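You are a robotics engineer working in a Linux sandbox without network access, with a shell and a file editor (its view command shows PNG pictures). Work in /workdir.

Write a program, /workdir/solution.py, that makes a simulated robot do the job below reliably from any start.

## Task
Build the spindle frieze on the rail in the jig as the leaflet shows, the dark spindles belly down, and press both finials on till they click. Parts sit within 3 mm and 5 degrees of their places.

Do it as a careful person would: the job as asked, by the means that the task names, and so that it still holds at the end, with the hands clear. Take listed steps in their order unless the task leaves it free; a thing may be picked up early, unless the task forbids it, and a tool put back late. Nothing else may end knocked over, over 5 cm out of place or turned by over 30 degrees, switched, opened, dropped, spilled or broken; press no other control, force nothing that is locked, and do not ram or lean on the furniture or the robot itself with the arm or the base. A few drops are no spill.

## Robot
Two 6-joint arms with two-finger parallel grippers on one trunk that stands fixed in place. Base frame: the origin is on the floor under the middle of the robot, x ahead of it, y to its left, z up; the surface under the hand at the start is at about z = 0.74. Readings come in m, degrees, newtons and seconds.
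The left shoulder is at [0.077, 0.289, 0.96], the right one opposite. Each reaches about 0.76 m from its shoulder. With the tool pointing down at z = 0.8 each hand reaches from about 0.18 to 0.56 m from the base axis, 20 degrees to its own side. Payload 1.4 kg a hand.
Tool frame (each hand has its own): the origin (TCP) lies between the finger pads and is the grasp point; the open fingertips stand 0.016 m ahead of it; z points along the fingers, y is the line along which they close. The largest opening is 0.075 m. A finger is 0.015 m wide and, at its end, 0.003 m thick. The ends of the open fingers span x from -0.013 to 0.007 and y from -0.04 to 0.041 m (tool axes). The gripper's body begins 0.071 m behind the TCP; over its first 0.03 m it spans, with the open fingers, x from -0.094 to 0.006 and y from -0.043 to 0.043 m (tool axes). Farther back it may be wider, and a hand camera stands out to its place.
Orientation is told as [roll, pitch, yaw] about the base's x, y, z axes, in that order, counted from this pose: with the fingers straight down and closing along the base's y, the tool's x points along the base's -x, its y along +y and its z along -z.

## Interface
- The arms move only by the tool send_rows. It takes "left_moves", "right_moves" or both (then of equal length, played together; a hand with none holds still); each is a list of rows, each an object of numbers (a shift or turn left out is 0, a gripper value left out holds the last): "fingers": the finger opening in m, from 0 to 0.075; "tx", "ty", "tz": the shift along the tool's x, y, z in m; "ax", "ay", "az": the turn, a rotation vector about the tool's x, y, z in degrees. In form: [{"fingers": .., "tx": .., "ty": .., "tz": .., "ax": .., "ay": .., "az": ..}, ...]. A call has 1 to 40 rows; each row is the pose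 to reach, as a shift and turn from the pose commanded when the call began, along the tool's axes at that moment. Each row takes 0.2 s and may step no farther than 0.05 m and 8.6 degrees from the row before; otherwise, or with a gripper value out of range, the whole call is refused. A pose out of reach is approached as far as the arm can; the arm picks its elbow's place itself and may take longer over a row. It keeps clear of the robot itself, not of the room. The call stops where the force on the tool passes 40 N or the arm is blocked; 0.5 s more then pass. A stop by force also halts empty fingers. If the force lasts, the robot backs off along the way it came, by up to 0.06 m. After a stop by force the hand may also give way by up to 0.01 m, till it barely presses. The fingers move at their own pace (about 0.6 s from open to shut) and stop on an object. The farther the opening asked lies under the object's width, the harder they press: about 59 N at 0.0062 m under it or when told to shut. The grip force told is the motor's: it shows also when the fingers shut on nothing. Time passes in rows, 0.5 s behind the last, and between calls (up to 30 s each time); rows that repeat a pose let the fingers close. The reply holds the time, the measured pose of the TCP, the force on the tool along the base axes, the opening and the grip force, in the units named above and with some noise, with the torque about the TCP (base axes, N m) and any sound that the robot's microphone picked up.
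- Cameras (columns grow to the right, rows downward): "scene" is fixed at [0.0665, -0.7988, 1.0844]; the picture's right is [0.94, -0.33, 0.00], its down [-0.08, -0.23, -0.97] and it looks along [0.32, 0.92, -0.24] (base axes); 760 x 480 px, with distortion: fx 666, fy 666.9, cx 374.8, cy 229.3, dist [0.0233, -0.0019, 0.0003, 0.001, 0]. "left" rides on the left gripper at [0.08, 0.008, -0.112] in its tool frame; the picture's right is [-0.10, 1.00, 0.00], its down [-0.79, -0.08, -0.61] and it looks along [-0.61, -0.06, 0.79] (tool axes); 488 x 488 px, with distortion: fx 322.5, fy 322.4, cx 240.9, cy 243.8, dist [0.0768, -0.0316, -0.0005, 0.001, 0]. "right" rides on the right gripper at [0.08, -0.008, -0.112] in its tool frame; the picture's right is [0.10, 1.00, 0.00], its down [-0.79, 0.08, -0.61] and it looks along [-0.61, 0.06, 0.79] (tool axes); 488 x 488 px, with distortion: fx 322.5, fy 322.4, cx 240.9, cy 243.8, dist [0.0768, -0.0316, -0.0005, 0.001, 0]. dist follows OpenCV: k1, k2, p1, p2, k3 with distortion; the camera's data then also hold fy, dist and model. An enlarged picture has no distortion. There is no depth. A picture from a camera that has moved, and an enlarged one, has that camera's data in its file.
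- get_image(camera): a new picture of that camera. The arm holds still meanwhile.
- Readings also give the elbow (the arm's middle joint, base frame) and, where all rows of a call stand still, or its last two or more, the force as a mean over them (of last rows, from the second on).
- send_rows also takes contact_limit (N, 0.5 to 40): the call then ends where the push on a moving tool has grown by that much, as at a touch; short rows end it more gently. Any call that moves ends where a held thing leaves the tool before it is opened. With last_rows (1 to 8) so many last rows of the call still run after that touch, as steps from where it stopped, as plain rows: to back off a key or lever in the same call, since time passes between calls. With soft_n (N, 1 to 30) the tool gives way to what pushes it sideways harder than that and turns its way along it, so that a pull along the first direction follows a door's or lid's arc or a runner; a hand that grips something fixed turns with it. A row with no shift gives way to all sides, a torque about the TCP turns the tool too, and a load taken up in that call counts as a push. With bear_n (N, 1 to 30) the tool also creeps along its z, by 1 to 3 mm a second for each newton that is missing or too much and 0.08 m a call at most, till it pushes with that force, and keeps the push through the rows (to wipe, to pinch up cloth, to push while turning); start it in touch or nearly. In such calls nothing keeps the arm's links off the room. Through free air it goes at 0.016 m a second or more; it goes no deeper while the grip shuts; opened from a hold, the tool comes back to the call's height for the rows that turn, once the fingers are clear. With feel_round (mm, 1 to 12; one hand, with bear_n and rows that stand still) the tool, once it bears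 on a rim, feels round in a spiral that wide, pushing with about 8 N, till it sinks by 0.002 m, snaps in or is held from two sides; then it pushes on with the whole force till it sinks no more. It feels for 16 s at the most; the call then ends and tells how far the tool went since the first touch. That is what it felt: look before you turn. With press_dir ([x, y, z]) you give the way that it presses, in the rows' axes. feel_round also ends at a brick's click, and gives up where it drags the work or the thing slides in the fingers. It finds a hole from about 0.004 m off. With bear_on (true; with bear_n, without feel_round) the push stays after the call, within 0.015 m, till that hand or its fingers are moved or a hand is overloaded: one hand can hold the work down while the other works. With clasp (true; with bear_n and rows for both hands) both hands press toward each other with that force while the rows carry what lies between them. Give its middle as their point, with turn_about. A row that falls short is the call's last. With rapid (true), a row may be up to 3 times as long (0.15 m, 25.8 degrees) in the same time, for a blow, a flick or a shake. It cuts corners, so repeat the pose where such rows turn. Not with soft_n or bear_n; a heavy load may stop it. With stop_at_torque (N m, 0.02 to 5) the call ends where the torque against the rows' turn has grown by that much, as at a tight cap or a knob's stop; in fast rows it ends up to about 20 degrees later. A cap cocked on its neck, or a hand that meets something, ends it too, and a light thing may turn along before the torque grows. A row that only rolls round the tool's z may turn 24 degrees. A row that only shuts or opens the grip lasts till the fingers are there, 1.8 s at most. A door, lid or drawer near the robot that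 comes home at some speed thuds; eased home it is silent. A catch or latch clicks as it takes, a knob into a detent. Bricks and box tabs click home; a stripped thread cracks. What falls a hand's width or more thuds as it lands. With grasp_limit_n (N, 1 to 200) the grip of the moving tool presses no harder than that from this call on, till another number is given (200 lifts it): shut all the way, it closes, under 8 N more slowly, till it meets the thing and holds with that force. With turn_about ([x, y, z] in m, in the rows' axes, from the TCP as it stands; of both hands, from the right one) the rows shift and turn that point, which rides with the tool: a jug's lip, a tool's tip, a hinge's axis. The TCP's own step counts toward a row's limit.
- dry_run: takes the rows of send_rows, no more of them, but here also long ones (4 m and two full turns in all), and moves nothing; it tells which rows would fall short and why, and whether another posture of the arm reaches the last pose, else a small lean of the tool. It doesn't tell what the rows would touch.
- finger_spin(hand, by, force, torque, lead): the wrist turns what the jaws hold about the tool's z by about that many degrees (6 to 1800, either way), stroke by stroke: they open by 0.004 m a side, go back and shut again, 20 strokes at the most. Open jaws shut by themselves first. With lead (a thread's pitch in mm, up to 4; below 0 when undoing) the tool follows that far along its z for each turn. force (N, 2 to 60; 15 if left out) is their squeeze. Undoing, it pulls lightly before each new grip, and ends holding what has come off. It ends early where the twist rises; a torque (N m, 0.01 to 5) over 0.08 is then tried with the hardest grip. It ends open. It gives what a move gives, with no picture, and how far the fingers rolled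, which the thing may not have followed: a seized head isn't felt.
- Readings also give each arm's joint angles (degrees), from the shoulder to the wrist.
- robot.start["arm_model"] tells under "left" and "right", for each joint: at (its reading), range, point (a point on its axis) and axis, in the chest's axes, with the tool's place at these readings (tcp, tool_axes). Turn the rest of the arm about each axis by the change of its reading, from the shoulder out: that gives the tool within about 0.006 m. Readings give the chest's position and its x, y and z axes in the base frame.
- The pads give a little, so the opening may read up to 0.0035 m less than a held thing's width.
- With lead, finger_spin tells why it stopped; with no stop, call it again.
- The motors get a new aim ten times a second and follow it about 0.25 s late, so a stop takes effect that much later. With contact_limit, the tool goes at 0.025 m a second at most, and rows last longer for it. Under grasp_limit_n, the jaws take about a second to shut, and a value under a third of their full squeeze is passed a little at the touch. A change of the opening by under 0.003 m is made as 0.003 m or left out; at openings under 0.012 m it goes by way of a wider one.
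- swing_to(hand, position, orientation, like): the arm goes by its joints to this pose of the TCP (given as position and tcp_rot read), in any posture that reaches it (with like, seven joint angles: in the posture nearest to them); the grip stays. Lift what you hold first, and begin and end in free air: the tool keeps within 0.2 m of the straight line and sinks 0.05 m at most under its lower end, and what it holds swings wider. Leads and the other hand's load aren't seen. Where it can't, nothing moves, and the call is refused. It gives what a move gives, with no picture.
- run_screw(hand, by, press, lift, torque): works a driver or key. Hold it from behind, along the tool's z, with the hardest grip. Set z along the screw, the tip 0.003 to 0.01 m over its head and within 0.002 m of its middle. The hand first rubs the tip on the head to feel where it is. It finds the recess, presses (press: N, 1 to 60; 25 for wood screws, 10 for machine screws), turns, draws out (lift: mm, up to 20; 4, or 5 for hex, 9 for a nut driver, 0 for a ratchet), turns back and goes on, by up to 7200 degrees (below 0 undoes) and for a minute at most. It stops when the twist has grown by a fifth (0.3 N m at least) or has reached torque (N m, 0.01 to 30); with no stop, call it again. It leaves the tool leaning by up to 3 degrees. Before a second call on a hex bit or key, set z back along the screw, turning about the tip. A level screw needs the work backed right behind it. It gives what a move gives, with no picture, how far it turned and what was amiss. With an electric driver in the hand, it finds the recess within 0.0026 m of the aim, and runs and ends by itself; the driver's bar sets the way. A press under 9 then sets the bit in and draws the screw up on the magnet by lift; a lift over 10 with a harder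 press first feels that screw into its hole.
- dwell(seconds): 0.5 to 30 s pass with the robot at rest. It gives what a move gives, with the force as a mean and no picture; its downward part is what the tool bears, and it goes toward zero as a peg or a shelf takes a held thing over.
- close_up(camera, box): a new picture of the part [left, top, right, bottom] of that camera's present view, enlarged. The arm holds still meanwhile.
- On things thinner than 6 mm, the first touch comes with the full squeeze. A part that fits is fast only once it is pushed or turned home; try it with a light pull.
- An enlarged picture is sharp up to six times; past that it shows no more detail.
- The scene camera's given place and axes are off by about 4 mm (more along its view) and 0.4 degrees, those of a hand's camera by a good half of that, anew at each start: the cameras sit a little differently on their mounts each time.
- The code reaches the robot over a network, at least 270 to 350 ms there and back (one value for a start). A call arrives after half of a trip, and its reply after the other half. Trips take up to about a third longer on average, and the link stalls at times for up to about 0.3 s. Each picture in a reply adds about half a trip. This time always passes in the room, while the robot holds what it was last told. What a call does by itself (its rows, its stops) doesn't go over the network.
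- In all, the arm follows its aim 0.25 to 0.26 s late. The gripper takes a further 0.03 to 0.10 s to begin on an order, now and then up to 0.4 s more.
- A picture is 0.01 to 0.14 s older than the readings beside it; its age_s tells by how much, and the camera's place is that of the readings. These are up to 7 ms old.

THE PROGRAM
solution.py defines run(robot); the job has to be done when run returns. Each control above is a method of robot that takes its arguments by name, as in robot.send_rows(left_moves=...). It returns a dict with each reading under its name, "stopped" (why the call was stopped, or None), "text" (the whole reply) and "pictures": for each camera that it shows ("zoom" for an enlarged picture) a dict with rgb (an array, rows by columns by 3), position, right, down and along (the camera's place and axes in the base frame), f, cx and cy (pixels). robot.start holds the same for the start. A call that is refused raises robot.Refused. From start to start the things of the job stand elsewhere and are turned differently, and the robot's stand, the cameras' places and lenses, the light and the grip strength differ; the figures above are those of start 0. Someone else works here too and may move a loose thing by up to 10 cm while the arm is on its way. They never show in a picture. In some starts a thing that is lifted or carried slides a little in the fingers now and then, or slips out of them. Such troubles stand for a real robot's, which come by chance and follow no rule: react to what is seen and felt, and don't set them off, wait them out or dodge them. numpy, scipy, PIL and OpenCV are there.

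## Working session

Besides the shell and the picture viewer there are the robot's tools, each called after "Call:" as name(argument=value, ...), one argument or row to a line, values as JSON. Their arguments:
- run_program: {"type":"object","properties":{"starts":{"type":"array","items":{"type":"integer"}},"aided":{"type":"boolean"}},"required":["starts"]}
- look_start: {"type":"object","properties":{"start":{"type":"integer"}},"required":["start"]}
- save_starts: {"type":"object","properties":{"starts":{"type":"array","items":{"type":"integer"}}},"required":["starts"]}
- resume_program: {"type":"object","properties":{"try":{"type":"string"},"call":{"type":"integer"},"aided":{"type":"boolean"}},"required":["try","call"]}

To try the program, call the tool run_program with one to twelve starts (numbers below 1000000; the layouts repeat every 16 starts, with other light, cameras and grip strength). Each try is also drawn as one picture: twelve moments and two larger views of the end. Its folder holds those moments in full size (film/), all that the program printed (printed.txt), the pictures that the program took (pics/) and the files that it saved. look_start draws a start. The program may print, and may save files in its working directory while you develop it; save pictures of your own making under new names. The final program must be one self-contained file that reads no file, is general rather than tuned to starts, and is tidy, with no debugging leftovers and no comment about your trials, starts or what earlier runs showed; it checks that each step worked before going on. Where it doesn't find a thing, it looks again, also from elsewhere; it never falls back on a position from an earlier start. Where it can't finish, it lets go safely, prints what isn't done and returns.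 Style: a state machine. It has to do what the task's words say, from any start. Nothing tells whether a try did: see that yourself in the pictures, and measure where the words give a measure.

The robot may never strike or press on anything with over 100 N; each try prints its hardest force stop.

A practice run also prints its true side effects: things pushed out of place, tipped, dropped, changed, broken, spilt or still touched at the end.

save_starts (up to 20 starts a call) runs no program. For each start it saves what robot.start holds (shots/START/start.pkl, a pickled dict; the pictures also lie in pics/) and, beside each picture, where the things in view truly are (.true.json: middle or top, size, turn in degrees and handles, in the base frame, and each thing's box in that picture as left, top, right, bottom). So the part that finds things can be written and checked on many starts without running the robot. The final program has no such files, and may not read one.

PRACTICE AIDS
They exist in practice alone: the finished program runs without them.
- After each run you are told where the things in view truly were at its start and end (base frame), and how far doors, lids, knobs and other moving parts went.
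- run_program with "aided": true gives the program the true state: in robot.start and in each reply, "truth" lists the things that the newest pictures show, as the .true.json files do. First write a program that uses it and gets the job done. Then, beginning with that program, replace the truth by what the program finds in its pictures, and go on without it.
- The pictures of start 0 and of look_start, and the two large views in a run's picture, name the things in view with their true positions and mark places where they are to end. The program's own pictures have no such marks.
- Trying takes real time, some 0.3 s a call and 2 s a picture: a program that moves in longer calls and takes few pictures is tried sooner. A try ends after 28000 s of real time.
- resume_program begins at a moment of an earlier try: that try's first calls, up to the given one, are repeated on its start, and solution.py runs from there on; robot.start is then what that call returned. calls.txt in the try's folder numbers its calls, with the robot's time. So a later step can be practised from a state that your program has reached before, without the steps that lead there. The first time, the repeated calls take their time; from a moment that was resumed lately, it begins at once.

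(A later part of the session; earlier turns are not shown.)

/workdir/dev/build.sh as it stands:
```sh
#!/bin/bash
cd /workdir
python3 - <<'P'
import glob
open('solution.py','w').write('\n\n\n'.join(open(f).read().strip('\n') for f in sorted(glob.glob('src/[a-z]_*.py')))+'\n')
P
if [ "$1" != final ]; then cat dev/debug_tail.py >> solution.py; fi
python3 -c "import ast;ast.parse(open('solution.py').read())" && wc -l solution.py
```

Call:
run_program(
  starts=[4100,4101,4102,4103,4104,4105,4106,4107,4108,4109,4110,4111],
)

```text
start 4100: the program ran to its end; ended at 608 s after 311 calls; force stops 0; side effects: none; picture: runs/022_start4100/film.png
truly, at the start (base frame, m): top rail middle [0.382, -0.065, 0.751], turned 72.0 degrees; ball spindle middle [0.445, 0.265, 0.81], turned -90.0 degrees; vase spindle middle [0.39, 0.265, 0.81], turned -90.0 degrees; ball spindle middle [0.5, 0.265, 0.81], turned -90.0 degrees; vase spindle middle [0.555, 0.265, 0.81], turned -90.0 degrees; ball spindle middle [0.61, 0.265, 0.81], turned -90.0 degrees; end post middle [0.535, -0.275, 0.82], turned -90.0 degrees; end post middle [0.6, -0.275, 0.82], turned -90.0 degrees; acorn finial middle [0.417, -0.281, 0.778], turned -90.0 degrees; acorn finial middle [0.483, -0.273, 0.778], turned -88.0 degrees; brass lever middle [0.388, -0.515, 0.755], turned -90.0 degrees; bottom rail middle [0.51, -0.005, 0.763], turned -90.0 degrees; steel lever middle [0.445, -0.515, 0.755], turned -90.0 degrees; copper lever middle [0.501, -0.515, 0.755], turned -90.0 degrees; cross screwdriver middle [0.38, -0.735, 0.755], turned 90.0 degrees; dead bolt middle [0.575, -0.494, 0.748], turned -90.0 degrees
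truly, at the end (base frame, m): top rail middle [0.51, -0.005, 0.885], turned 90.0 degrees; ball spindle middle [0.511, -0.109, 0.824], turned -135.0 degrees; vase spindle middle [0.511, -0.057, 0.824], turned -150.0 degrees; ball spindle middle [0.51, -0.005, 0.824], turned -120.0 degrees; vase spindle middle [0.51, 0.047, 0.824], turned -135.0 degrees; ball spindle middle [0.51, 0.099, 0.824], turned -119.0 degrees; end post middle [0.511, 0.151, 0.834], turned -90.0 degrees; end post middle [0.51, -0.161, 0.834], turned 0.0 degrees; acorn finial middle [0.511, 0.151, 0.915], turned -73.0 degrees; acorn finial middle [0.51, -0.161, 0.915], turned -73.0 degrees; brass lever middle [0.388, -0.515, 0.755], turned -90.0 degrees; steel lever middle [0.445, -0.515, 0.755], turned -90.0 degrees; copper lever middle [0.501, -0.515, 0.755], turned -90.0 degrees; dead bolt middle [0.575, -0.494, 0.748], turned -90.0 degrees
truly, parts that move: lift crank wheel turns from 0 (shut) to 2880 (open) degrees: -0 at the start, -0 to -0 on the way, -0 at the end
Done: the frieze is built.

start 4101: the program ran to its end; ended at 611 s after 299 calls; force stops 0; side effects: none; picture: runs/022_start4101/film.png
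truly, at the start (base frame, m): top rail middle [0.286, -0.112, 0.751], turned -91.0 degrees; ball spindle middle [0.395, 0.315, 0.81], turned -90.0 degrees; vase spindle middle [0.34, 0.315, 0.81], turned -90.0 degrees; ball spindle middle [0.45, 0.315, 0.81], turned -90.0 degrees; vase spindle middle [0.505, 0.315, 0.81], turned -90.0 degrees; ball spindle middle [0.56, 0.315, 0.81], turned -90.0 degrees; end post middle [0.485, -0.225, 0.82], turned -90.0 degrees; end post middle [0.55, -0.225, 0.82], turned -90.0 degrees; acorn finial middle [0.341, -0.224, 0.778], turned -106.0 degrees; acorn finial middle [0.44, -0.218, 0.778], turned -82.0 degrees; brass lever middle [0.338, -0.465, 0.755], turned -90.0 degrees; steel lever middle [0.395, -0.465, 0.755], turned -90.0 degrees; lift crank wheel middle [0.33, 0.76, 1.017], turned to -0.0 degrees (shut 0.0, open 2880.0); copper lever middle [0.451, -0.465, 0.755], turned -90.0 degrees; cross screwdriver middle [0.33, -0.685, 0.755], turned 90.0 degrees; dead bolt middle [0.525, -0.444, 0.748], turned -90.0 degrees
truly, at the end (base frame, m): top rail middle [0.46, 0.045, 0.885], turned -90.0 degrees; ball spindle middle [0.46, -0.058, 0.824], turned -135.0 degrees; vase spindle middle [0.46, -0.007, 0.824], turned -135.0 degrees; ball spindle middle [0.46, 0.045, 0.824], turned -120.0 degrees; vase spindle middle [0.46, 0.097, 0.824], turned -105.0 degrees; ball spindle middle [0.46, 0.149, 0.824], turned -105.0 degrees; end post middle [0.46, 0.201, 0.834], turned 0.0 degrees; end post middle [0.46, -0.111, 0.834], turned 0.0 degrees; acorn finial middle [0.46, 0.201, 0.915], turned -62.0 degrees; acorn finial middle [0.46, -0.111, 0.915], turned -68.0 degrees; brass lever middle [0.338, -0.465, 0.755], turned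 -90.0 degrees; steel lever middle [0.395, -0.465, 0.755], turned -90.0 degrees; copper lever middle [0.451, -0.465, 0.755], turned -90.0 degrees; dead bolt middle [0.525, -0.444, 0.748], turned -90.0 degrees; lift crank wheel middle [0.33, 0.76, 1.017], turned to -0.0 degrees (shut 0.0, open 2880.0); latch bolt middle [0.585, -0.45, 0.747], turned -90.0 degrees
truly, parts that move: lift crank wheel turns from 0 (shut) to 2880 (open) degrees: -0 at the start, -0 to -0 on the way, -0 at the end
Done: the frieze is built.

start 4102: the program ran to its end; ended at 633 s after 332 calls; force stops 0; side effects: none; picture: runs/022_start4102/film.png
truly, at the start (base frame, m): top rail middle [0.403, 0.144, 0.751], turned 103.0 degrees; ball spindle middle [0.445, 0.365, 0.81], turned -90.0 degrees; vase spindle middle [0.39, 0.365, 0.81], turned -90.0 degrees; ball spindle middle [0.5, 0.365, 0.81], turned -90.0 degrees; vase spindle middle [0.555, 0.365, 0.81], turned -90.0 degrees; ball spindle middle [0.61, 0.365, 0.81], turned -90.0 degrees; end post middle [0.535, -0.175, 0.82], turned -90.0 degrees; end post middle [0.6, -0.175, 0.82], turned -90.0 degrees; acorn finial middle [0.417, -0.169, 0.778], turned -91.0 degrees; acorn finial middle [0.486, -0.166, 0.778], turned -90.0 degrees; brass lever middle [0.388, -0.415, 0.755], turned -90.0 degrees; steel lever middle [0.445, -0.415, 0.755], turned -90.0 degrees; bottom rail middle [0.51, 0.095, 0.763], turned -90.0 degrees; copper lever middle [0.501, -0.415, 0.755], turned -90.0 degrees; cross screwdriver middle [0.38, -0.635, 0.755], turned 90.0 degrees; dead bolt middle [0.575, -0.394, 0.748], turned -90.0 degrees
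truly, at the end (base frame, m): top rail middle [0.51, 0.095, 0.885], turned 90.0 degrees; ball spindle middle [0.509, -0.009, 0.824], turned -135.0 degrees; vase spindle middle [0.51, 0.043, 0.824], turned -150.0 degrees; ball spindle middle [0.51, 0.095, 0.824], turned -135.0 degrees; vase spindle middle [0.51, 0.147, 0.824], turned -105.0 degrees; ball spindle middle [0.51, 0.199, 0.824], turned -105.0 degrees; end post middle [0.511, 0.251, 0.834], turned 0.0 degrees; end post middle [0.51, -0.061, 0.834], turned 0.0 degrees; acorn finial middle [0.511, 0.25, 0.915], turned -26.0 degrees; acorn finial middle [0.51, -0.061, 0.915], turned -78.0 degrees; brass lever middle [0.388, -0.415, 0.755], turned -90.0 degrees; steel lever middle [0.445, -0.415, 0.755], turned -90.0 degrees; copper lever middle [0.501, -0.415, 0.755], turned -90.0 degrees; dead bolt middle [0.575, -0.394, 0.748], turned -90.0 degrees; cross screwdriver middle [0.38, -0.635, 0.755], turned 90.0 degrees; bottom rail middle [0.51, 0.095, 0.763], turned -90.0 degrees
Done: the frieze is built.

start 4103: the program ran to its end; ended at 676 s after 352 calls; force stops 0; side effects: none; picture: runs/022_start4103/film.png
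truly, at the start (base frame, m): top rail middle [0.295, 0.025, 0.751], turned 80.0 degrees; ball spindle middle [0.345, 0.315, 0.81], turned -90.0 degrees; vase spindle middle [0.29, 0.315, 0.81], turned -90.0 degrees; ball spindle middle [0.4, 0.315, 0.81], turned -90.0 degrees; vase spindle middle [0.455, 0.315, 0.81], turned -90.0 degrees; ball spindle middle [0.51, 0.315, 0.81], turned -90.0 degrees; end post middle [0.435, -0.225, 0.82], turned -90.0 degrees; end post middle [0.5, -0.225, 0.82], turned -90.0 degrees; acorn finial middle [0.314, -0.236, 0.778], turned -89.0 degrees; acorn finial middle [0.372, -0.219, 0.778], turned -89.0 degrees; bottom rail middle [0.41, 0.045, 0.763], turned -90.0 degrees; leaflet middle [0.686, -0.048, 0.873], turned -94.0 degrees; dead bolt middle [0.475, -0.444, 0.748], turned -90.0 degrees; brass lever middle [0.288, -0.465, 0.755], turned -90.0 degrees; steel lever middle [0.345, -0.465, 0.755], turned -90.0 degrees; copper lever middle [0.401, -0.465, 0.755], turned -90.0 degrees
truly, at the end (base frame, m): top rail middle [0.411, 0.045, 0.885], turned 90.0 degrees; ball spindle middle [0.41, -0.059, 0.824], turned -135.0 degrees; vase spindle middle [0.411, -0.007, 0.824], turned -135.0 degrees; ball spindle middle [0.41, 0.045, 0.824], turned -120.0 degrees; vase spindle middle [0.41, 0.097, 0.824], turned -120.0 degrees; ball spindle middle [0.41, 0.149, 0.824], turned -120.0 degrees; end post middle [0.41, 0.201, 0.834], turned 90.0 degrees; end post middle [0.41, -0.111, 0.834], turned 0.0 degrees; acorn finial middle [0.41, 0.201, 0.915], turned -40.0 degrees; acorn finial middle [0.41, -0.11, 0.915], turned -79.0 degrees; brass lever middle [0.288, -0.465, 0.755], turned -90.0 degrees; steel lever middle [0.345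, -0.465, 0.755], turned -90.0 degrees; copper lever middle [0.401, -0.465, 0.755], turned -90.0 degrees; dead bolt middle [0.475, -0.444, 0.748], turned -90.0 degrees; latch bolt middle [0.535, -0.45, 0.747], turned -90.0 degrees; bottom rail middle [0.41, 0.045, 0.763], turned -90.0 degrees
truly, parts that move: lift crank wheel turns from 0 (shut) to 2880 (open) degrees: -0 at the start, -0 to -0 on the way, -0 at the end
Done: the frieze is built.

start 4104: the program ran to its end; ended at 708 s after 355 calls; force stops 0; side effects: none; picture: runs/022_start4104/film.png
truly, at the start (base frame, m): top rail middle [0.317, 0.104, 0.751], turned -85.0 degrees; ball spindle middle [0.395, 0.365, 0.81], turned -90.0 degrees; vase spindle middle [0.34, 0.365, 0.81], turned -90.0 degrees; ball spindle middle [0.45, 0.365, 0.81], turned -90.0 degrees; vase spindle middle [0.505, 0.365, 0.81], turned -90.0 degrees; ball spindle middle [0.56, 0.365, 0.81], turned -90.0 degrees; end post middle [0.485, -0.175, 0.82], turned -90.0 degrees; end post middle [0.55, -0.175, 0.82], turned -90.0 degrees; acorn finial middle [0.366, -0.179, 0.778], turned -100.0 degrees; acorn finial middle [0.44, -0.172, 0.778], turned -96.0 degrees; bottom rail middle [0.46, 0.095, 0.763], turned -90.0 degrees; leaflet middle [0.653, 0.102, 0.873], turned -94.0 degrees
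truly, at the end (base frame, m): top rail middle [0.46, 0.095, 0.885], turned -90.0 degrees; ball spindle middle [0.46, -0.009, 0.824], turned -150.0 degrees; vase spindle middle [0.46, 0.043, 0.824], turned -150.0 degrees; ball spindle middle [0.46, 0.095, 0.824], turned -135.0 degrees; vase spindle middle [0.46, 0.147, 0.824], turned -120.0 degrees; ball spindle middle [0.46, 0.2, 0.824], turned -105.0 degrees; end post middle [0.46, 0.251, 0.834], turned 0.0 degrees; end post middle [0.459, -0.061, 0.834], turned 0.0 degrees; acorn finial middle [0.46, 0.251, 0.915], turned -39.0 degrees; acorn finial middle [0.459, -0.061, 0.915], turned -81.0 degrees; brass lever middle [0.338, -0.415, 0.755], turned -90.0 degrees; steel lever middle [0.395, -0.415, 0.755], turned -90.0 degrees; copper lever middle [0.451, -0.415, 0.755], turned -90.0 degrees; dead bolt middle [0.525, -0.394, 0.748], turned -90.0 degrees; cross screwdriver middle [0.33, -0.635, 0.755], turned 90.0 degrees; latch bolt middle [0.585, -0.4, 0.747], turned -90.0 degrees
truly, parts that move: lift crank wheel turns from 0 (shut) to 2880 (open) degrees: -0 at the start, -0 to -0 on the way, -0 at the end
Done: the frieze is built.

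start 4105: the program ran to its end; ended at 599 s after 289 calls; force stops 0; side effects: none; picture: runs/022_start4105/film.png
truly, at the start (base frame, m): top rail middle [0.236, -0.009, 0.751], turned -88.0 degrees; ball spindle middle [0.295, 0.215, 0.81], turned -90.0 degrees; vase spindle middle [0.24, 0.215, 0.81], turned -90.0 degrees; ball spindle middle [0.35, 0.215, 0.81], turned -90.0 degrees; vase spindle middle [0.405, 0.215, 0.81], turned -90.0 degrees; ball spindle middle [0.46, 0.215, 0.81], turned -90.0 degrees; end post middle [0.385, -0.325, 0.82], turned -90.0 degrees; end post middle [0.45, -0.325, 0.82], turned -90.0 degrees; acorn finial middle [0.244, -0.315, 0.778], turned -89.0 degrees; acorn finial middle [0.343, -0.337, 0.778], turned -90.0 degrees; bottom rail middle [0.36, -0.055, 0.763], turned -90.0 degrees; leaflet middle [0.686, -0.161, 0.873], turned -85.0 degrees
truly, at the end (base frame, m): top rail middle [0.36, -0.055, 0.885], turned -90.0 degrees; ball spindle middle [0.36, -0.159, 0.824], turned -120.0 degrees; vase spindle middle [0.36, -0.107, 0.824], turned -90.0 degrees; ball spindle middle [0.36, -0.055, 0.824], turned -120.0 degrees; vase spindle middle [0.36, -0.003, 0.824], turned -120.0 degrees; ball spindle middle [0.36, 0.049, 0.824], turned -135.0 degrees; end post middle [0.36, 0.101, 0.834], turned 0.0 degrees; end post middle [0.36, -0.211, 0.835], turned 0.0 degrees; acorn finial middle [0.36, 0.101, 0.915], turned 34.0 degrees; acorn finial middle [0.36, -0.211, 0.915], turned -57.0 degrees; lift crank wheel middle [0.23, 0.66, 1.017], turned to -0.0 degrees (shut 0.0, open 2880.0); steel lever middle [0.295, -0.565, 0.755], turned -90.0 degrees; copper lever middle [0.351, -0.565, 0.755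], turned -90.0 degrees; dead bolt middle [0.425, -0.544, 0.748], turned -90.0 degrees; latch bolt middle [0.485, -0.55, 0.747], turned -90.0 degrees; bottom rail middle [0.36, -0.055, 0.763], turned -90.0 degrees
truly, parts that move: lift crank wheel turns from 0 (shut) to 2880 (open) degrees: -0 at the start, -0 to -0 on the way, -0 at the end; lift brake lever turns from 0 (shut) to 25 (open) degrees: -0 at the start, -0 to -0 on the way, -0 at the end
Done: the frieze is built.

start 4106: the program ran to its end; ended at 570 s after 291 calls; force stops 0; side effects: none; picture: runs/022_start4106/film.png
truly, at the start (base frame, m): top rail middle [0.259, 0.0, 0.751], turned 99.0 degrees; ball spindle middle [0.295, 0.265, 0.81], turned -90.0 degrees; vase spindle middle [0.24, 0.265, 0.81], turned -90.0 degrees; ball spindle middle [0.35, 0.265, 0.81], turned -90.0 degrees; vase spindle middle [0.405, 0.265, 0.81], turned -90.0 degrees; ball spindle middle [0.46, 0.265, 0.81], turned -90.0 degrees; end post middle [0.385, -0.275, 0.82], turned -90.0 degrees; end post middle [0.45, -0.275, 0.82], turned -90.0 degrees; acorn finial middle [0.259, -0.275, 0.778], turned -89.0 degrees; acorn finial middle [0.336, -0.266, 0.778], turned -83.0 degrees; bottom rail middle [0.36, -0.005, 0.763], turned -90.0 degrees; leaflet middle [0.548, 0.006, 0.873], turned -84.0 degrees; dead bolt middle [0.425, -0.494, 0.748], turned -90.0 degrees; steel lever middle [0.295, -0.515, 0.755], turned -90.0 degrees; copper lever middle [0.351, -0.515, 0.755], turned -90.0 degrees; brass lever middle [0.238, -0.515, 0.755], turned -90.0 degrees
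truly, at the end (base frame, m): top rail middle [0.36, -0.005, 0.885], turned 90.0 degrees; ball spindle middle [0.36, -0.109, 0.824], turned -135.0 degrees; vase spindle middle [0.36, -0.058, 0.824], turned -165.0 degrees; ball spindle middle [0.359, -0.005, 0.824], turned -135.0 degrees; vase spindle middle [0.359, 0.047, 0.824], turned -135.0 degrees; ball spindle middle [0.36, 0.099, 0.824], turned -120.0 degrees; end post middle [0.36, 0.151, 0.834], turned 0.0 degrees; end post middle [0.36, -0.161, 0.834], turned 0.0 degrees; acorn finial middle [0.36, 0.151, 0.915], turned -48.0 degrees; acorn finial middle [0.36, -0.161, 0.915], turned -51.0 degrees; steel lever middle [0.295, -0.515, 0.755], turned -90.0 degrees; copper lever middle [0.351, -0.515, 0.755], turned -90.0 degrees; dead bolt middle [0.425, -0.494, 0.748], turned -90.0 degrees; lift crank wheel middle [0.23, 0.71, 1.017], turned to -0.0 degrees (shut 0.0, open 2880.0); latch bolt middle [0.485, -0.5, 0.747], turned -90.0 degrees; bottom rail middle [0.36, -0.005, 0.763], turned -90.0 degrees
truly, parts that move: lift crank wheel turns from 0 (shut) to 2880 (open) degrees: -0 at the start, -0 to -0 on the way, -0 at the end
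Done: the frieze is built.

start 4107: the program ran to its end; ended at 706 s after 356 calls; force stops 0; side effects: none; picture: runs/022_start4107/film.png
truly, at the start (base frame, m): top rail middle [0.232, 0.073, 0.751], turned -79.0 degrees; ball spindle middle [0.295, 0.365, 0.81], turned -90.0 degrees; vase spindle middle [0.24, 0.365, 0.81], turned -90.0 degrees; ball spindle middle [0.35, 0.365, 0.81], turned -90.0 degrees; vase spindle middle [0.405, 0.365, 0.81], turned -90.0 degrees; ball spindle middle [0.46, 0.365, 0.81], turned -90.0 degrees; end post middle [0.385, -0.175, 0.82], turned -90.0 degrees; end post middle [0.45, -0.175, 0.82], turned -90.0 degrees; acorn finial middle [0.255, -0.171, 0.778], turned -98.0 degrees; acorn finial middle [0.33, -0.183, 0.778], turned -85.0 degrees; bottom rail middle [0.36, 0.095, 0.763], turned -90.0 degrees; lift crank wheel middle [0.23, 0.81, 1.017], turned to -0.0 degrees (shut 0.0, open 2880.0); lift brake lever middle [0.409, 0.865, 0.805], turned to -0.0 degrees (shut 0.0, open 25.0); leaflet middle [0.696, 0.051, 0.873], turned -84.0 degrees
truly, at the end (base frame, m): top rail middle [0.36, 0.095, 0.885], turned -90.0 degrees; ball spindle middle [0.36, -0.009, 0.824], turned -150.0 degrees; vase spindle middle [0.36, 0.043, 0.824], turned -120.0 degrees; ball spindle middle [0.36, 0.095, 0.824], turned -135.0 degrees; vase spindle middle [0.36, 0.147, 0.824], turned -120.0 degrees; ball spindle middle [0.36, 0.2, 0.824], turned -105.0 degrees; end post middle [0.36, 0.251, 0.834], turned 0.0 degrees; end post middle [0.36, -0.061, 0.834], turned 0.0 degrees; acorn finial middle [0.36, 0.251, 0.915], turned -36.0 degrees; acorn finial middle [0.36, -0.061, 0.915], turned -68.0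 degrees; steel lever middle [0.295, -0.415, 0.755], turned -90.0 degrees; brass lever middle [0.238, -0.415, 0.755], turned -90.0 degrees; copper lever middle [0.351, -0.415, 0.755], turned -90.0 degrees; dead bolt middle [0.425, -0.394, 0.748], turned -90.0 degrees; latch bolt middle [0.485, -0.4, 0.747], turned -90.0 degrees; bottom rail middle [0.36, 0.095, 0.763], turned -90.0 degrees
truly, parts that move: lift crank wheel turns from 0 (shut) to 2880 (open) degrees: -0 at the start, -0 to -0 on the way, -0 at the end; lift brake lever turns from 0 (shut) to 25 (open) degrees: -0 at the start, -0 to -0 on the way, -0 at the end
Done: the frieze is built.

start 4108: the program ran to its end; ended at 660 s after 318 calls; force stops 0; side effects: none; picture: runs/022_start4108/film.png
truly, at the start (base frame, m): top rail middle [0.277, 0.127, 0.751], turned -85.0 degrees; ball spindle middle [0.345, 0.365, 0.81], turned -90.0 degrees; vase spindle middle [0.29, 0.365, 0.81], turned -90.0 degrees; ball spindle middle [0.4, 0.365, 0.81], turned -90.0 degrees; vase spindle middle [0.455, 0.365, 0.81], turned -90.0 degrees; ball spindle middle [0.51, 0.365, 0.81], turned -90.0 degrees; end post middle [0.435, -0.175, 0.82], turned -90.0 degrees; acorn finial middle [0.321, -0.168, 0.778], turned -102.0 degrees; acorn finial middle [0.37, -0.17, 0.778], turned -81.0 degrees; bottom rail middle [0.41, 0.095, 0.763], turned -90.0 degrees; brass lever middle [0.288, -0.415, 0.755], turned -90.0 degrees
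truly, at the end (base frame, m): top rail middle [0.277, 0.101, 0.751], turned -78.0 degrees; ball spindle middle [0.41, -0.009, 0.824], turned -150.0 degrees; vase spindle middle [0.41, 0.043, 0.824], turned -135.0 degrees; ball spindle middle [0.41, 0.095, 0.824], turned -136.0 degrees; vase spindle middle [0.41, 0.147, 0.824], turned -135.0 degrees; ball spindle middle [0.409, 0.199, 0.824], turned -105.0 degrees; end post middle [0.41, 0.251, 0.834], turned 0.0 degrees; end post middle [0.409, -0.061, 0.834], turned 0.0 degrees; acorn finial middle [0.321, -0.168, 0.778], turned -102.0 degrees; acorn finial middle [0.37, -0.17, 0.778], turned -81.0 degrees; brass lever middle [0.288, -0.415, 0.755], turned -90.0 degrees; steel lever middle [0.345, -0.415, 0.755], turned -90.0 degrees; copper lever middle [0.401, -0.415, 0.755], turned -90.0 degrees; dead bolt middle [0.475, -0.394, 0.748], turned -90.0 degrees; latch bolt middle [0.535, -0.4, 0.747], turned -90.0 degrees; bottom rail middle [0.41, 0.095, 0.763], turned -90.0 degrees
truly, parts that move: lift crank wheel turns from 0 (shut) to 2880 (open) degrees: -0 at the start, -0 to -0 on the way, -0 at the end
Stopped: the top rail at +0 mm along the rail doesn't go in
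Not done: top rail at +0 mm along the rail; finial at +156 mm along the rail; finial at -156 mm along the rail

start 4109: the program ran to its end; ended at 579 s after 301 calls; force stops 0; side effects: none; picture: runs/022_start4109/film.png
truly, at the start (base frame, m): top rail middle [0.333, -0.147, 0.751], turned -104.0 degrees; ball spindle middle [0.395, 0.165, 0.81], turned -90.0 degrees; vase spindle middle [0.34, 0.165, 0.81], turned -90.0 degrees; ball spindle middle [0.45, 0.165, 0.81], turned -90.0 degrees; vase spindle middle [0.505, 0.165, 0.81], turned -90.0 degrees; ball spindle middle [0.56, 0.165, 0.81], turned -90.0 degrees; end post middle [0.485, -0.375, 0.82], turned -90.0 degrees; end post middle [0.55, -0.375, 0.82], turned -90.0 degrees; acorn finial middle [0.341, -0.386, 0.778], turned -88.0 degrees; acorn finial middle [0.394, -0.374, 0.778], turned -84.0 degrees; lift crank wheel middle [0.33, 0.61, 1.017], turned to -0.0 degrees (shut 0.0, open 2880.0); brass lever middle [0.338, -0.615, 0.755], turned -90.0 degrees; steel lever middle [0.395, -0.615, 0.755], turned -90.0 degrees; copper lever middle [0.451, -0.615, 0.755], turned -90.0 degrees; lift brake lever middle [0.509, 0.665, 0.805], turned to -0.0 degrees (shut 0.0, open 25.0); dead bolt middle [0.525, -0.594, 0.748], turned -90.0 degrees
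truly, at the end (base frame, m): top rail middle [0.461, -0.105, 0.885], turned -90.0 degrees; ball spindle middle [0.461, -0.209, 0.824], turned -150.0 degrees; vase spindle middle [0.46, -0.157, 0.824], turned -135.0 degrees; ball spindle middle [0.461, -0.105, 0.824], turned -120.0 degrees; vase spindle middle [0.461, -0.053, 0.824], turned -120.0 degrees; ball spindle middle [0.461, -0.001, 0.824], turned -120.0 degrees; end post middle [0.461, 0.051, 0.834], turned 0.0 degrees; end post middle [0.46, -0.261, 0.834], turned 0.0 degrees; acorn finial middle [0.461, 0.051, 0.915], turned -28.0 degrees; acorn finial middle [0.46, -0.261, 0.915], turned -69.0 degrees; lift crank wheel middle [0.33, 0.61, 1.017], turned to -0.0 degrees (shut 0.0, open 2880.0); brass lever middle [0.338, -0.615, 0.755], turned -90.0 degrees; steel lever middle [0.395, -0.615, 0.755], turned -90.0 degrees; copper lever middle [0.451, -0.615, 0.755], turned -90.0 degrees; bottom rail middle [0.46, -0.105, 0.763], turned -90.0 degrees; dead bolt middle [0.525, -0.594, 0.748], turned -90.0 degrees
truly, parts that move: lift crank wheel turns from 0 (shut) to 2880 (open) degrees: -0 at the start, -0 to -0 on the way, -0 at the end; lift brake lever turns from 0 (shut) to 25 (open) degrees: -0 at the start, -0 to -0 on the way, -0 at the end
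Done: the frieze is built.

start 4110: the program ran to its end; ended at 695 s after 373 calls; force stops 0; side effects: none; picture: runs/022_start4110/film.png
truly, at the start (base frame, m): top rail middle [0.372, 0.031, 0.751], turned -92.0 degrees; ball spindle middle [0.445, 0.315, 0.81], turned -90.0 degrees; vase spindle middle [0.39, 0.315, 0.81], turned -90.0 degrees; ball spindle middle [0.5, 0.315, 0.81], turned -90.0 degrees; vase spindle middle [0.555, 0.315, 0.81], turned -90.0 degrees; ball spindle middle [0.61, 0.315, 0.81], turned -90.0 degrees; end post middle [0.535, -0.225, 0.82], turned -90.0 degrees; end post middle [0.6, -0.225, 0.82], turned -90.0 degrees; acorn finial middle [0.42, -0.217, 0.778], turned -93.0 degrees; acorn finial middle [0.479, -0.228, 0.778], turned -87.0 degrees; brass lever middle [0.388, -0.465, 0.755], turned -90.0 degrees; steel lever middle [0.445, -0.465, 0.755], turned -90.0 degrees; copper lever middle [0.501, -0.465, 0.755], turned -90.0 degrees; lift crank wheel middle [0.38, 0.76, 1.017], turned to -0.0 degrees (shut 0.0, open 2880.0); cross screwdriver middle [0.38, -0.685, 0.755], turned 90.0 degrees; dead bolt middle [0.575, -0.444, 0.748], turned -90.0 degrees
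truly, at the end (base frame, m): top rail middle [0.51, 0.045, 0.885], turned -90.0 degrees; ball spindle middle [0.51, -0.059, 0.824], turned -135.0 degrees; vase spindle middle [0.51, -0.007, 0.824], turned -135.0 degrees; ball spindle middle [0.51, 0.045, 0.824], turned -120.0 degrees; vase spindle middle [0.511, 0.097, 0.824], turned -105.0 degrees; ball spindle middle [0.51, 0.149, 0.824], turned -105.0 degrees; end post middle [0.511, 0.201, 0.834], turned 0.0 degrees; end post middle [0.51, -0.111, 0.834], turned 0.0 degrees; acorn finial middle [0.51, -0.111, 0.915], turned -78.0 degrees; acorn finial middle [0.511, 0.201, 0.915], turned -56.0 degrees; brass lever middle [0.388, -0.465, 0.755], turned -90.0 degrees; steel lever middle [0.445, -0.465, 0.755], turned -90.0 degrees; copper lever middle [0.501, -0.465, 0.755], turned -90.0 degrees; dead bolt middle [0.575, -0.444, 0.748], turned -90.0 degrees; lift crank wheel middle [0.38, 0.76, 1.017], turned to -0.0 degrees (shut 0.0, open 2880.0); cross screwdriver middle [0.38, -0.685, 0.755], turned 90.0 degrees
truly, parts that move: lift crank wheel turns from 0 (shut) to 2880 (open) degrees: -0 at the start, -0 to -0 on the way, -0 at the end
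Done: the frieze is built.

start 4111: the program ran to its end; ended at 613 s after 305 calls; force stops 0; side effects: none; picture: runs/022_start4111/film.png
truly, at the start (base frame, m): top rail middle [0.379, -0.025, 0.751], turned -98.0 degrees; ball spindle middle [0.445, 0.265, 0.81], turned -90.0 degrees; vase spindle middle [0.39, 0.265, 0.81], turned -90.0 degrees; ball spindle middle [0.5, 0.265, 0.81], turned -90.0 degrees; vase spindle middle [0.555, 0.265, 0.81], turned -90.0 degrees; ball spindle middle [0.61, 0.265, 0.81], turned -90.0 degrees; end post middle [0.535, -0.275, 0.82], turned -90.0 degrees; end post middle [0.6, -0.275, 0.82], turned -90.0 degrees; acorn finial middle [0.401, -0.27, 0.778], turned -85.0 degrees; acorn finial middle [0.489, -0.267, 0.778], turned -90.0 degrees; lift crank wheel middle [0.38, 0.71, 1.017], turned to -0.0 degrees (shut 0.0, open 2880.0); bottom rail middle [0.51, -0.005, 0.763], turned -90.0 degrees
truly, at the end (base frame, m): top rail middle [0.511, -0.005, 0.885], turned -90.0 degrees; ball spindle middle [0.511, -0.109, 0.824], turned -135.0 degrees; vase spindle middle [0.511, -0.057, 0.824], turned -150.0 degrees; ball spindle middle [0.511, -0.005, 0.824], turned -119.0 degrees; vase spindle middle [0.511, 0.047, 0.824], turned -135.0 degrees; ball spindle middle [0.511, 0.099, 0.824], turned -120.0 degrees; end post middle [0.511, 0.151, 0.834], turned -90.0 degrees; end post middle [0.511, -0.161, 0.834], turned 0.0 degrees; acorn finial middle [0.511, 0.151, 0.915], turned -38.0 degrees; acorn finial middle [0.511, -0.161, 0.915], turned -76.0 degrees; brass lever middle [0.388, -0.515, 0.755], turned -90.0 degrees; steel lever middle [0.445, -0.515, 0.755], turned -90.0 degrees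; copper lever middle [0.501, -0.515, 0.755], turned -90.0 degrees; dead bolt middle [0.575, -0.494, 0.748], turned -90.0 degrees
truly, parts that move: lift crank wheel turns from 0 (shut) to 2880 (open) degrees: -0 at the start, -0 to -0 on the way, -0 at the end
Done: the frieze is built.
```

View /workdir/runs/022_start4108/film.png

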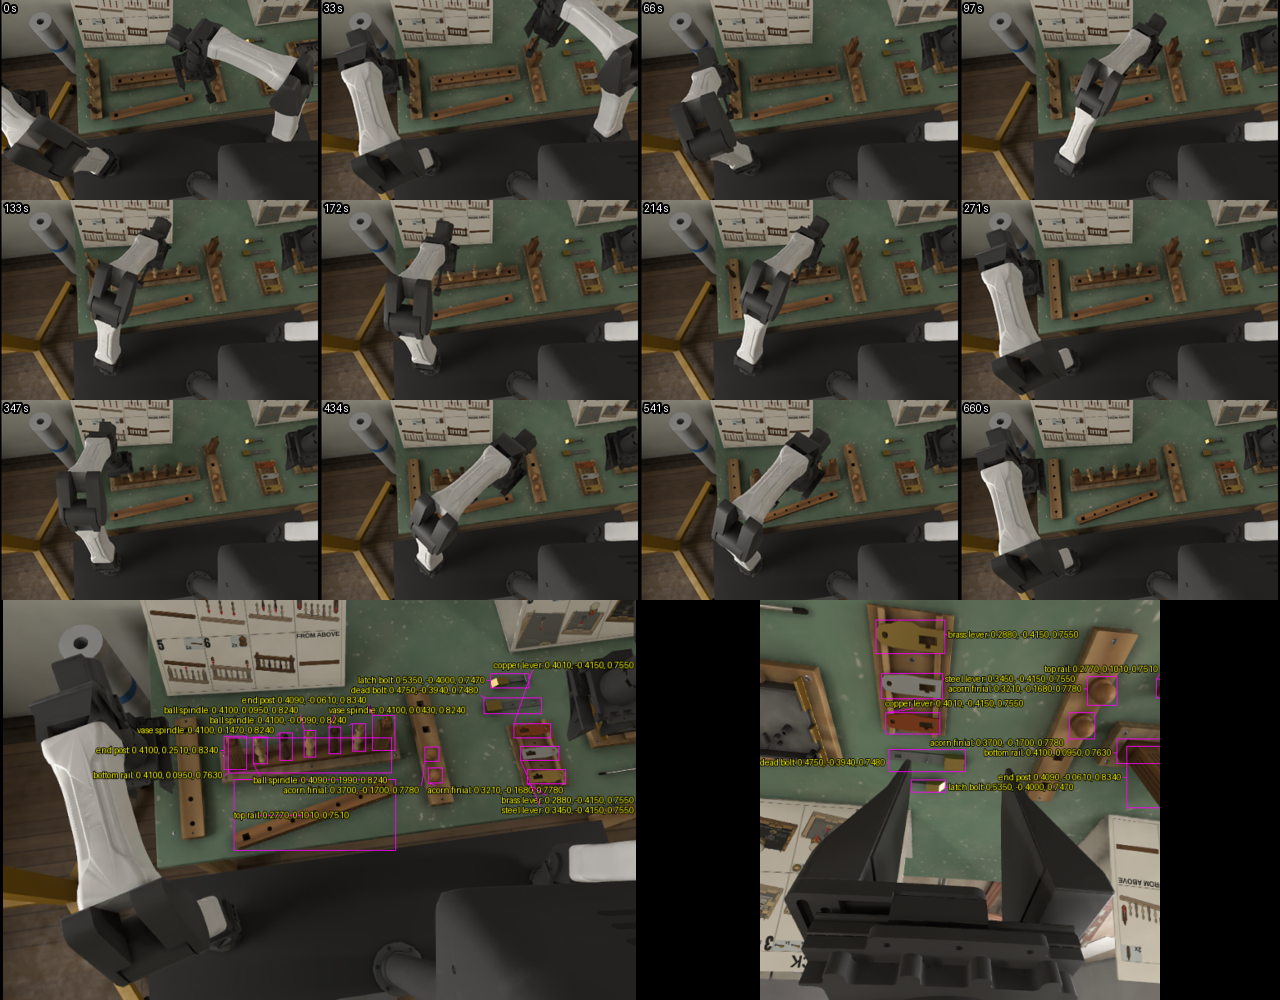

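```bash
cd /workdir; sed -n '195,320p' runs/022_start4108/calls.txt | awk '{printf "%s:%s:%s ", $1,$2,substr($NF,1,4)}'; echo; tail -3 runs/022_start4108/calls.txt; dev/build.sh
```

```text
195:374.3:send 196:376.4:send 197:376.6:get_ 198:383.3:send 199:383.6:get_ 200:386.0:send 201:386.3:get_ 202:388.6:send 203:388.9:get_ 204:391.1:send 205:391.4:get_ 206:394.2:send 207:394.6:get_ 208:397.6:send 209:397.9:get_ 210:400.5:send 211:402.3:send 212:402.7:get_ 213:408.9:send 214:412.6:send 215:412.9:get_ 216:417.5:send 217:417.8:get_ 218:421.6:send 219:425.5:send 220:425.8:get_ 221:430.2:send 222:434.0:send 223:434.3:get_ 224:437.6:send 225:437.9:get_ 226:443.0:send 227:446.3:send 228:446.6:get_ 229:451.8:send 230:456.5:send 231:456.9:get_ 232:459.5:send 233:459.9:get_ 234:462.0:send 235:462.3:get_ 236:464.4:send 237:464.7:get_ 238:466.9:send 239:469.4:send 240:469.7:get_ 241:473.4:send 242:475.3:send 243:477.1:send 244:482.2:send 245:482.6:get_ 246:486.5:send 247:486.9:get_ 248:492.6:send 249:493.0:get_ 250:496.8:send 251:497.2:get_ 252:500.8:send 253:501.2:get_ 254:505.0:send 255:505.3:get_ 256:509.1:send 257:509.4:get_ 258:514.1:send 259:514.4:get_ 260:519.1:send 261:519.4:get_ 262:523.3:send 263:527.2:send 264:527.5:get_ 265:532.4:send 266:536.9:send 267:537.2:get_ 268:540.9:send 269:541.2:get_ 270:544.9:send 271:545.2:get_ 272:550.6:send 273:551.0:get_ 274:554.7:send 275:555.0:get_ 276:558.7:send 277:559.0:get_ 278:564.3:send 279:564.6:get_ 280:568.3:send 281:568.7:get_ 282:572.4:send 283:572.7:get_ 284:578.2:send 285:578.5:get_ 286:582.2:send 287:582.5:get_ 288:586.0:send 289:586.3:get_ 290:590.2:send 291:590.6:get_ 292:595.3:send 293:595.6:get_ 294:599.5:send 295:599.8:get_ 296:604.9:send 297:610.5:send 298:610.8:get_ 299:616.9:send 300:620.4:send 301:620.7:get_ 302:625.3:send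 303:625.6:get_ 304:628.9:send 305:629.3:get_ 306:632.7:send 307:633.0:get_ 308:637.2:send 309:637.5:get_ 310:642.0:send 311:642.3:get_ 312:646.0:send 313:646.4:get_ 314:651.1:send 315:651.4:get_ 316:654.9:send 317:655.3:get_ 318:660.3:send 
316 654.9 s send_rows
317 655.3 s get_image
318 660.3 s send_rows
1786 solution.py
```

Call:
run_program(
  starts=[4108],
  aided=true,
)

```text
start 4108: the program ran to its end; ended at 684 s after 369 calls; force stops 0; side effects: none; picture: runs/023_start4108/film.png
truly, at the start (base frame, m): top rail middle [0.277, 0.127, 0.751], turned -85.0 degrees; ball spindle middle [0.345, 0.365, 0.81], turned -90.0 degrees; vase spindle middle [0.29, 0.365, 0.81], turned -90.0 degrees; ball spindle middle [0.4, 0.365, 0.81], turned -90.0 degrees; vase spindle middle [0.455, 0.365, 0.81], turned -90.0 degrees; ball spindle middle [0.51, 0.365, 0.81], turned -90.0 degrees; end post middle [0.435, -0.175, 0.82], turned -90.0 degrees; acorn finial middle [0.321, -0.168, 0.778], turned -102.0 degrees; acorn finial middle [0.37, -0.17, 0.778], turned -81.0 degrees; bottom rail middle [0.41, 0.095, 0.763], turned -90.0 degrees; brass lever middle [0.288, -0.415, 0.755], turned -90.0 degrees
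truly, at the end (base frame, m): top rail middle [0.41, 0.095, 0.885], turned -90.0 degrees; ball spindle middle [0.41, -0.009, 0.824], turned -150.0 degrees; vase spindle middle [0.41, 0.043, 0.824], turned -150.0 degrees; ball spindle middle [0.41, 0.095, 0.824], turned -135.0 degrees; vase spindle middle [0.41, 0.147, 0.824], turned -121.0 degrees; ball spindle middle [0.41, 0.199, 0.824], turned -105.0 degrees; end post middle [0.41, 0.251, 0.834], turned -1.0 degrees; end post middle [0.41, -0.061, 0.834], turned 0.0 degrees; acorn finial middle [0.41, 0.251, 0.915], turned -38.0 degrees; acorn finial middle [0.41, -0.061, 0.915], turned -68.0 degrees; brass lever middle [0.288, -0.415, 0.755], turned -90.0 degrees; steel lever middle [0.345, -0.415, 0.755], turned -90.0 degrees; copper lever middle [0.401, -0.415, 0.755], turned -90.0 degrees; dead bolt middle [0.475, -0.394, 0.748], turned -90.0 degrees; latch bolt middle [0.535, -0.4, 0.747], turned -90.0 degrees; bottom rail middle [0.41, 0.095, 0.763], turned -90.0 degrees
truly, parts that move: lift crank wheel turns from 0 (shut) to 2880 (open) degrees: -0 at the start, -0 to -0 on the way, -0 at the end
Done: the frieze is built.
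calls 369 real 490 cpu 120
```

```bash
cd /workdir && ls runs | tail -30 && ls runs/022_start4108 && ls runs/022_start4108/film && cat runs/022_start4108/printed.txt && sed -n 200,260p runs/022_start4108/calls.txt | cut -c1-200
```

```text
017_start70
017_start71
018_start65
019_start65
020_start72
020_start73
020_start74
020_start75
020_start76
020_start77
020_start78
020_start79
020_start80
020_start81
020_start82
020_start83
021_start81
022_start4100
022_start4101
022_start4102
022_start4103
022_start4104
022_start4105
022_start4106
022_start4107
022_start4108
022_start4109
022_start4110
022_start4111
023_start4108
calls.txt
film
film.png
pics
printed.txt
solution.py
00_0s.png
01_33s.png
02_66s.png
03_97s.png
04_133s.png
05_172s.png
06_214s.png
07_271s.png
08_347s.png
09_434s.png
10_541s.png
11_660s.png
Stopped: the top rail at +0 mm along the rail doesn't go in
Not done: top rail at +0 mm along the rail; finial at +156 mm along the rail; finial at -156 mm along the rail
200 386.0 s send_rows
201 386.3 s get_image
202 388.6 s send_rows
203 388.9 s get_image
204 391.1 s send_rows
205 391.4 s get_image
206 394.2 s send_rows
207 394.6 s get_image
208 397.6 s send_rows
209 397.9 s get_image
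210 400.5 s send_rows
211 402.3 s send_rows
212 402.7 s get_image
213 408.9 s send_rows
214 412.6 s send_rows
215 412.9 s get_image
216 417.5 s send_rows
217 417.8 s get_image
218 421.6 s send_rows
219 425.5 s send_rows
220 425.8 s get_image
221 430.2 s send_rows
222 434.0 s send_rows
223 434.3 s get_image
224 437.6 s send_rows
225 437.9 s get_image
226 443.0 s send_rows
227 446.3 s send_rows
228 446.6 s get_image
229 451.8 s send_rows
230 456.5 s send_rows
231 456.9 s get_image
232 459.5 s send_rows
233 459.9 s get_image
234 462.0 s send_rows
235 462.3 s get_image
236 464.4 s send_rows
237 464.7 s get_image
238 466.9 s send_rows
239 469.4 s send_rows
240 469.7 s get_image
241 473.4 s send_rows
242 475.3 s send_rows
243 477.1 s send_rows
244 482.2 s send_rows
245 482.6 s get_image
246 486.5 s send_rows
247 486.9 s get_image
248 492.6 s send_rows
249 493.0 s get_image
250 496.8 s send_rows
251 497.2 s get_image
252 500.8 s send_rows
253 501.2 s get_image
254 505.0 s send_rows
255 505.3 s get_image
256 509.1 s send_rows
257 509.4 s get_image
258 514.1 s send_rows
259 514.4 s get_image
260 519.1 s send_rows
```

```bash
cd /workdir && python3 dev/odd.py 023 | cut -c1-220 | tail -40; wc -l src/*.py
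```

```text
023_start4108 DONE ['calls 369 real 490 cpu 120'] approaches 14 unplaced 0 
     HUNT@222
  262 src/a_geometry.py
   41 src/b_bench.py
  258 src/c_vision.py
  247 src/d_arm.py
  124 src/e_plan.py
  152 src/f_bench.py
  520 src/g_job.py
 1604 total
```

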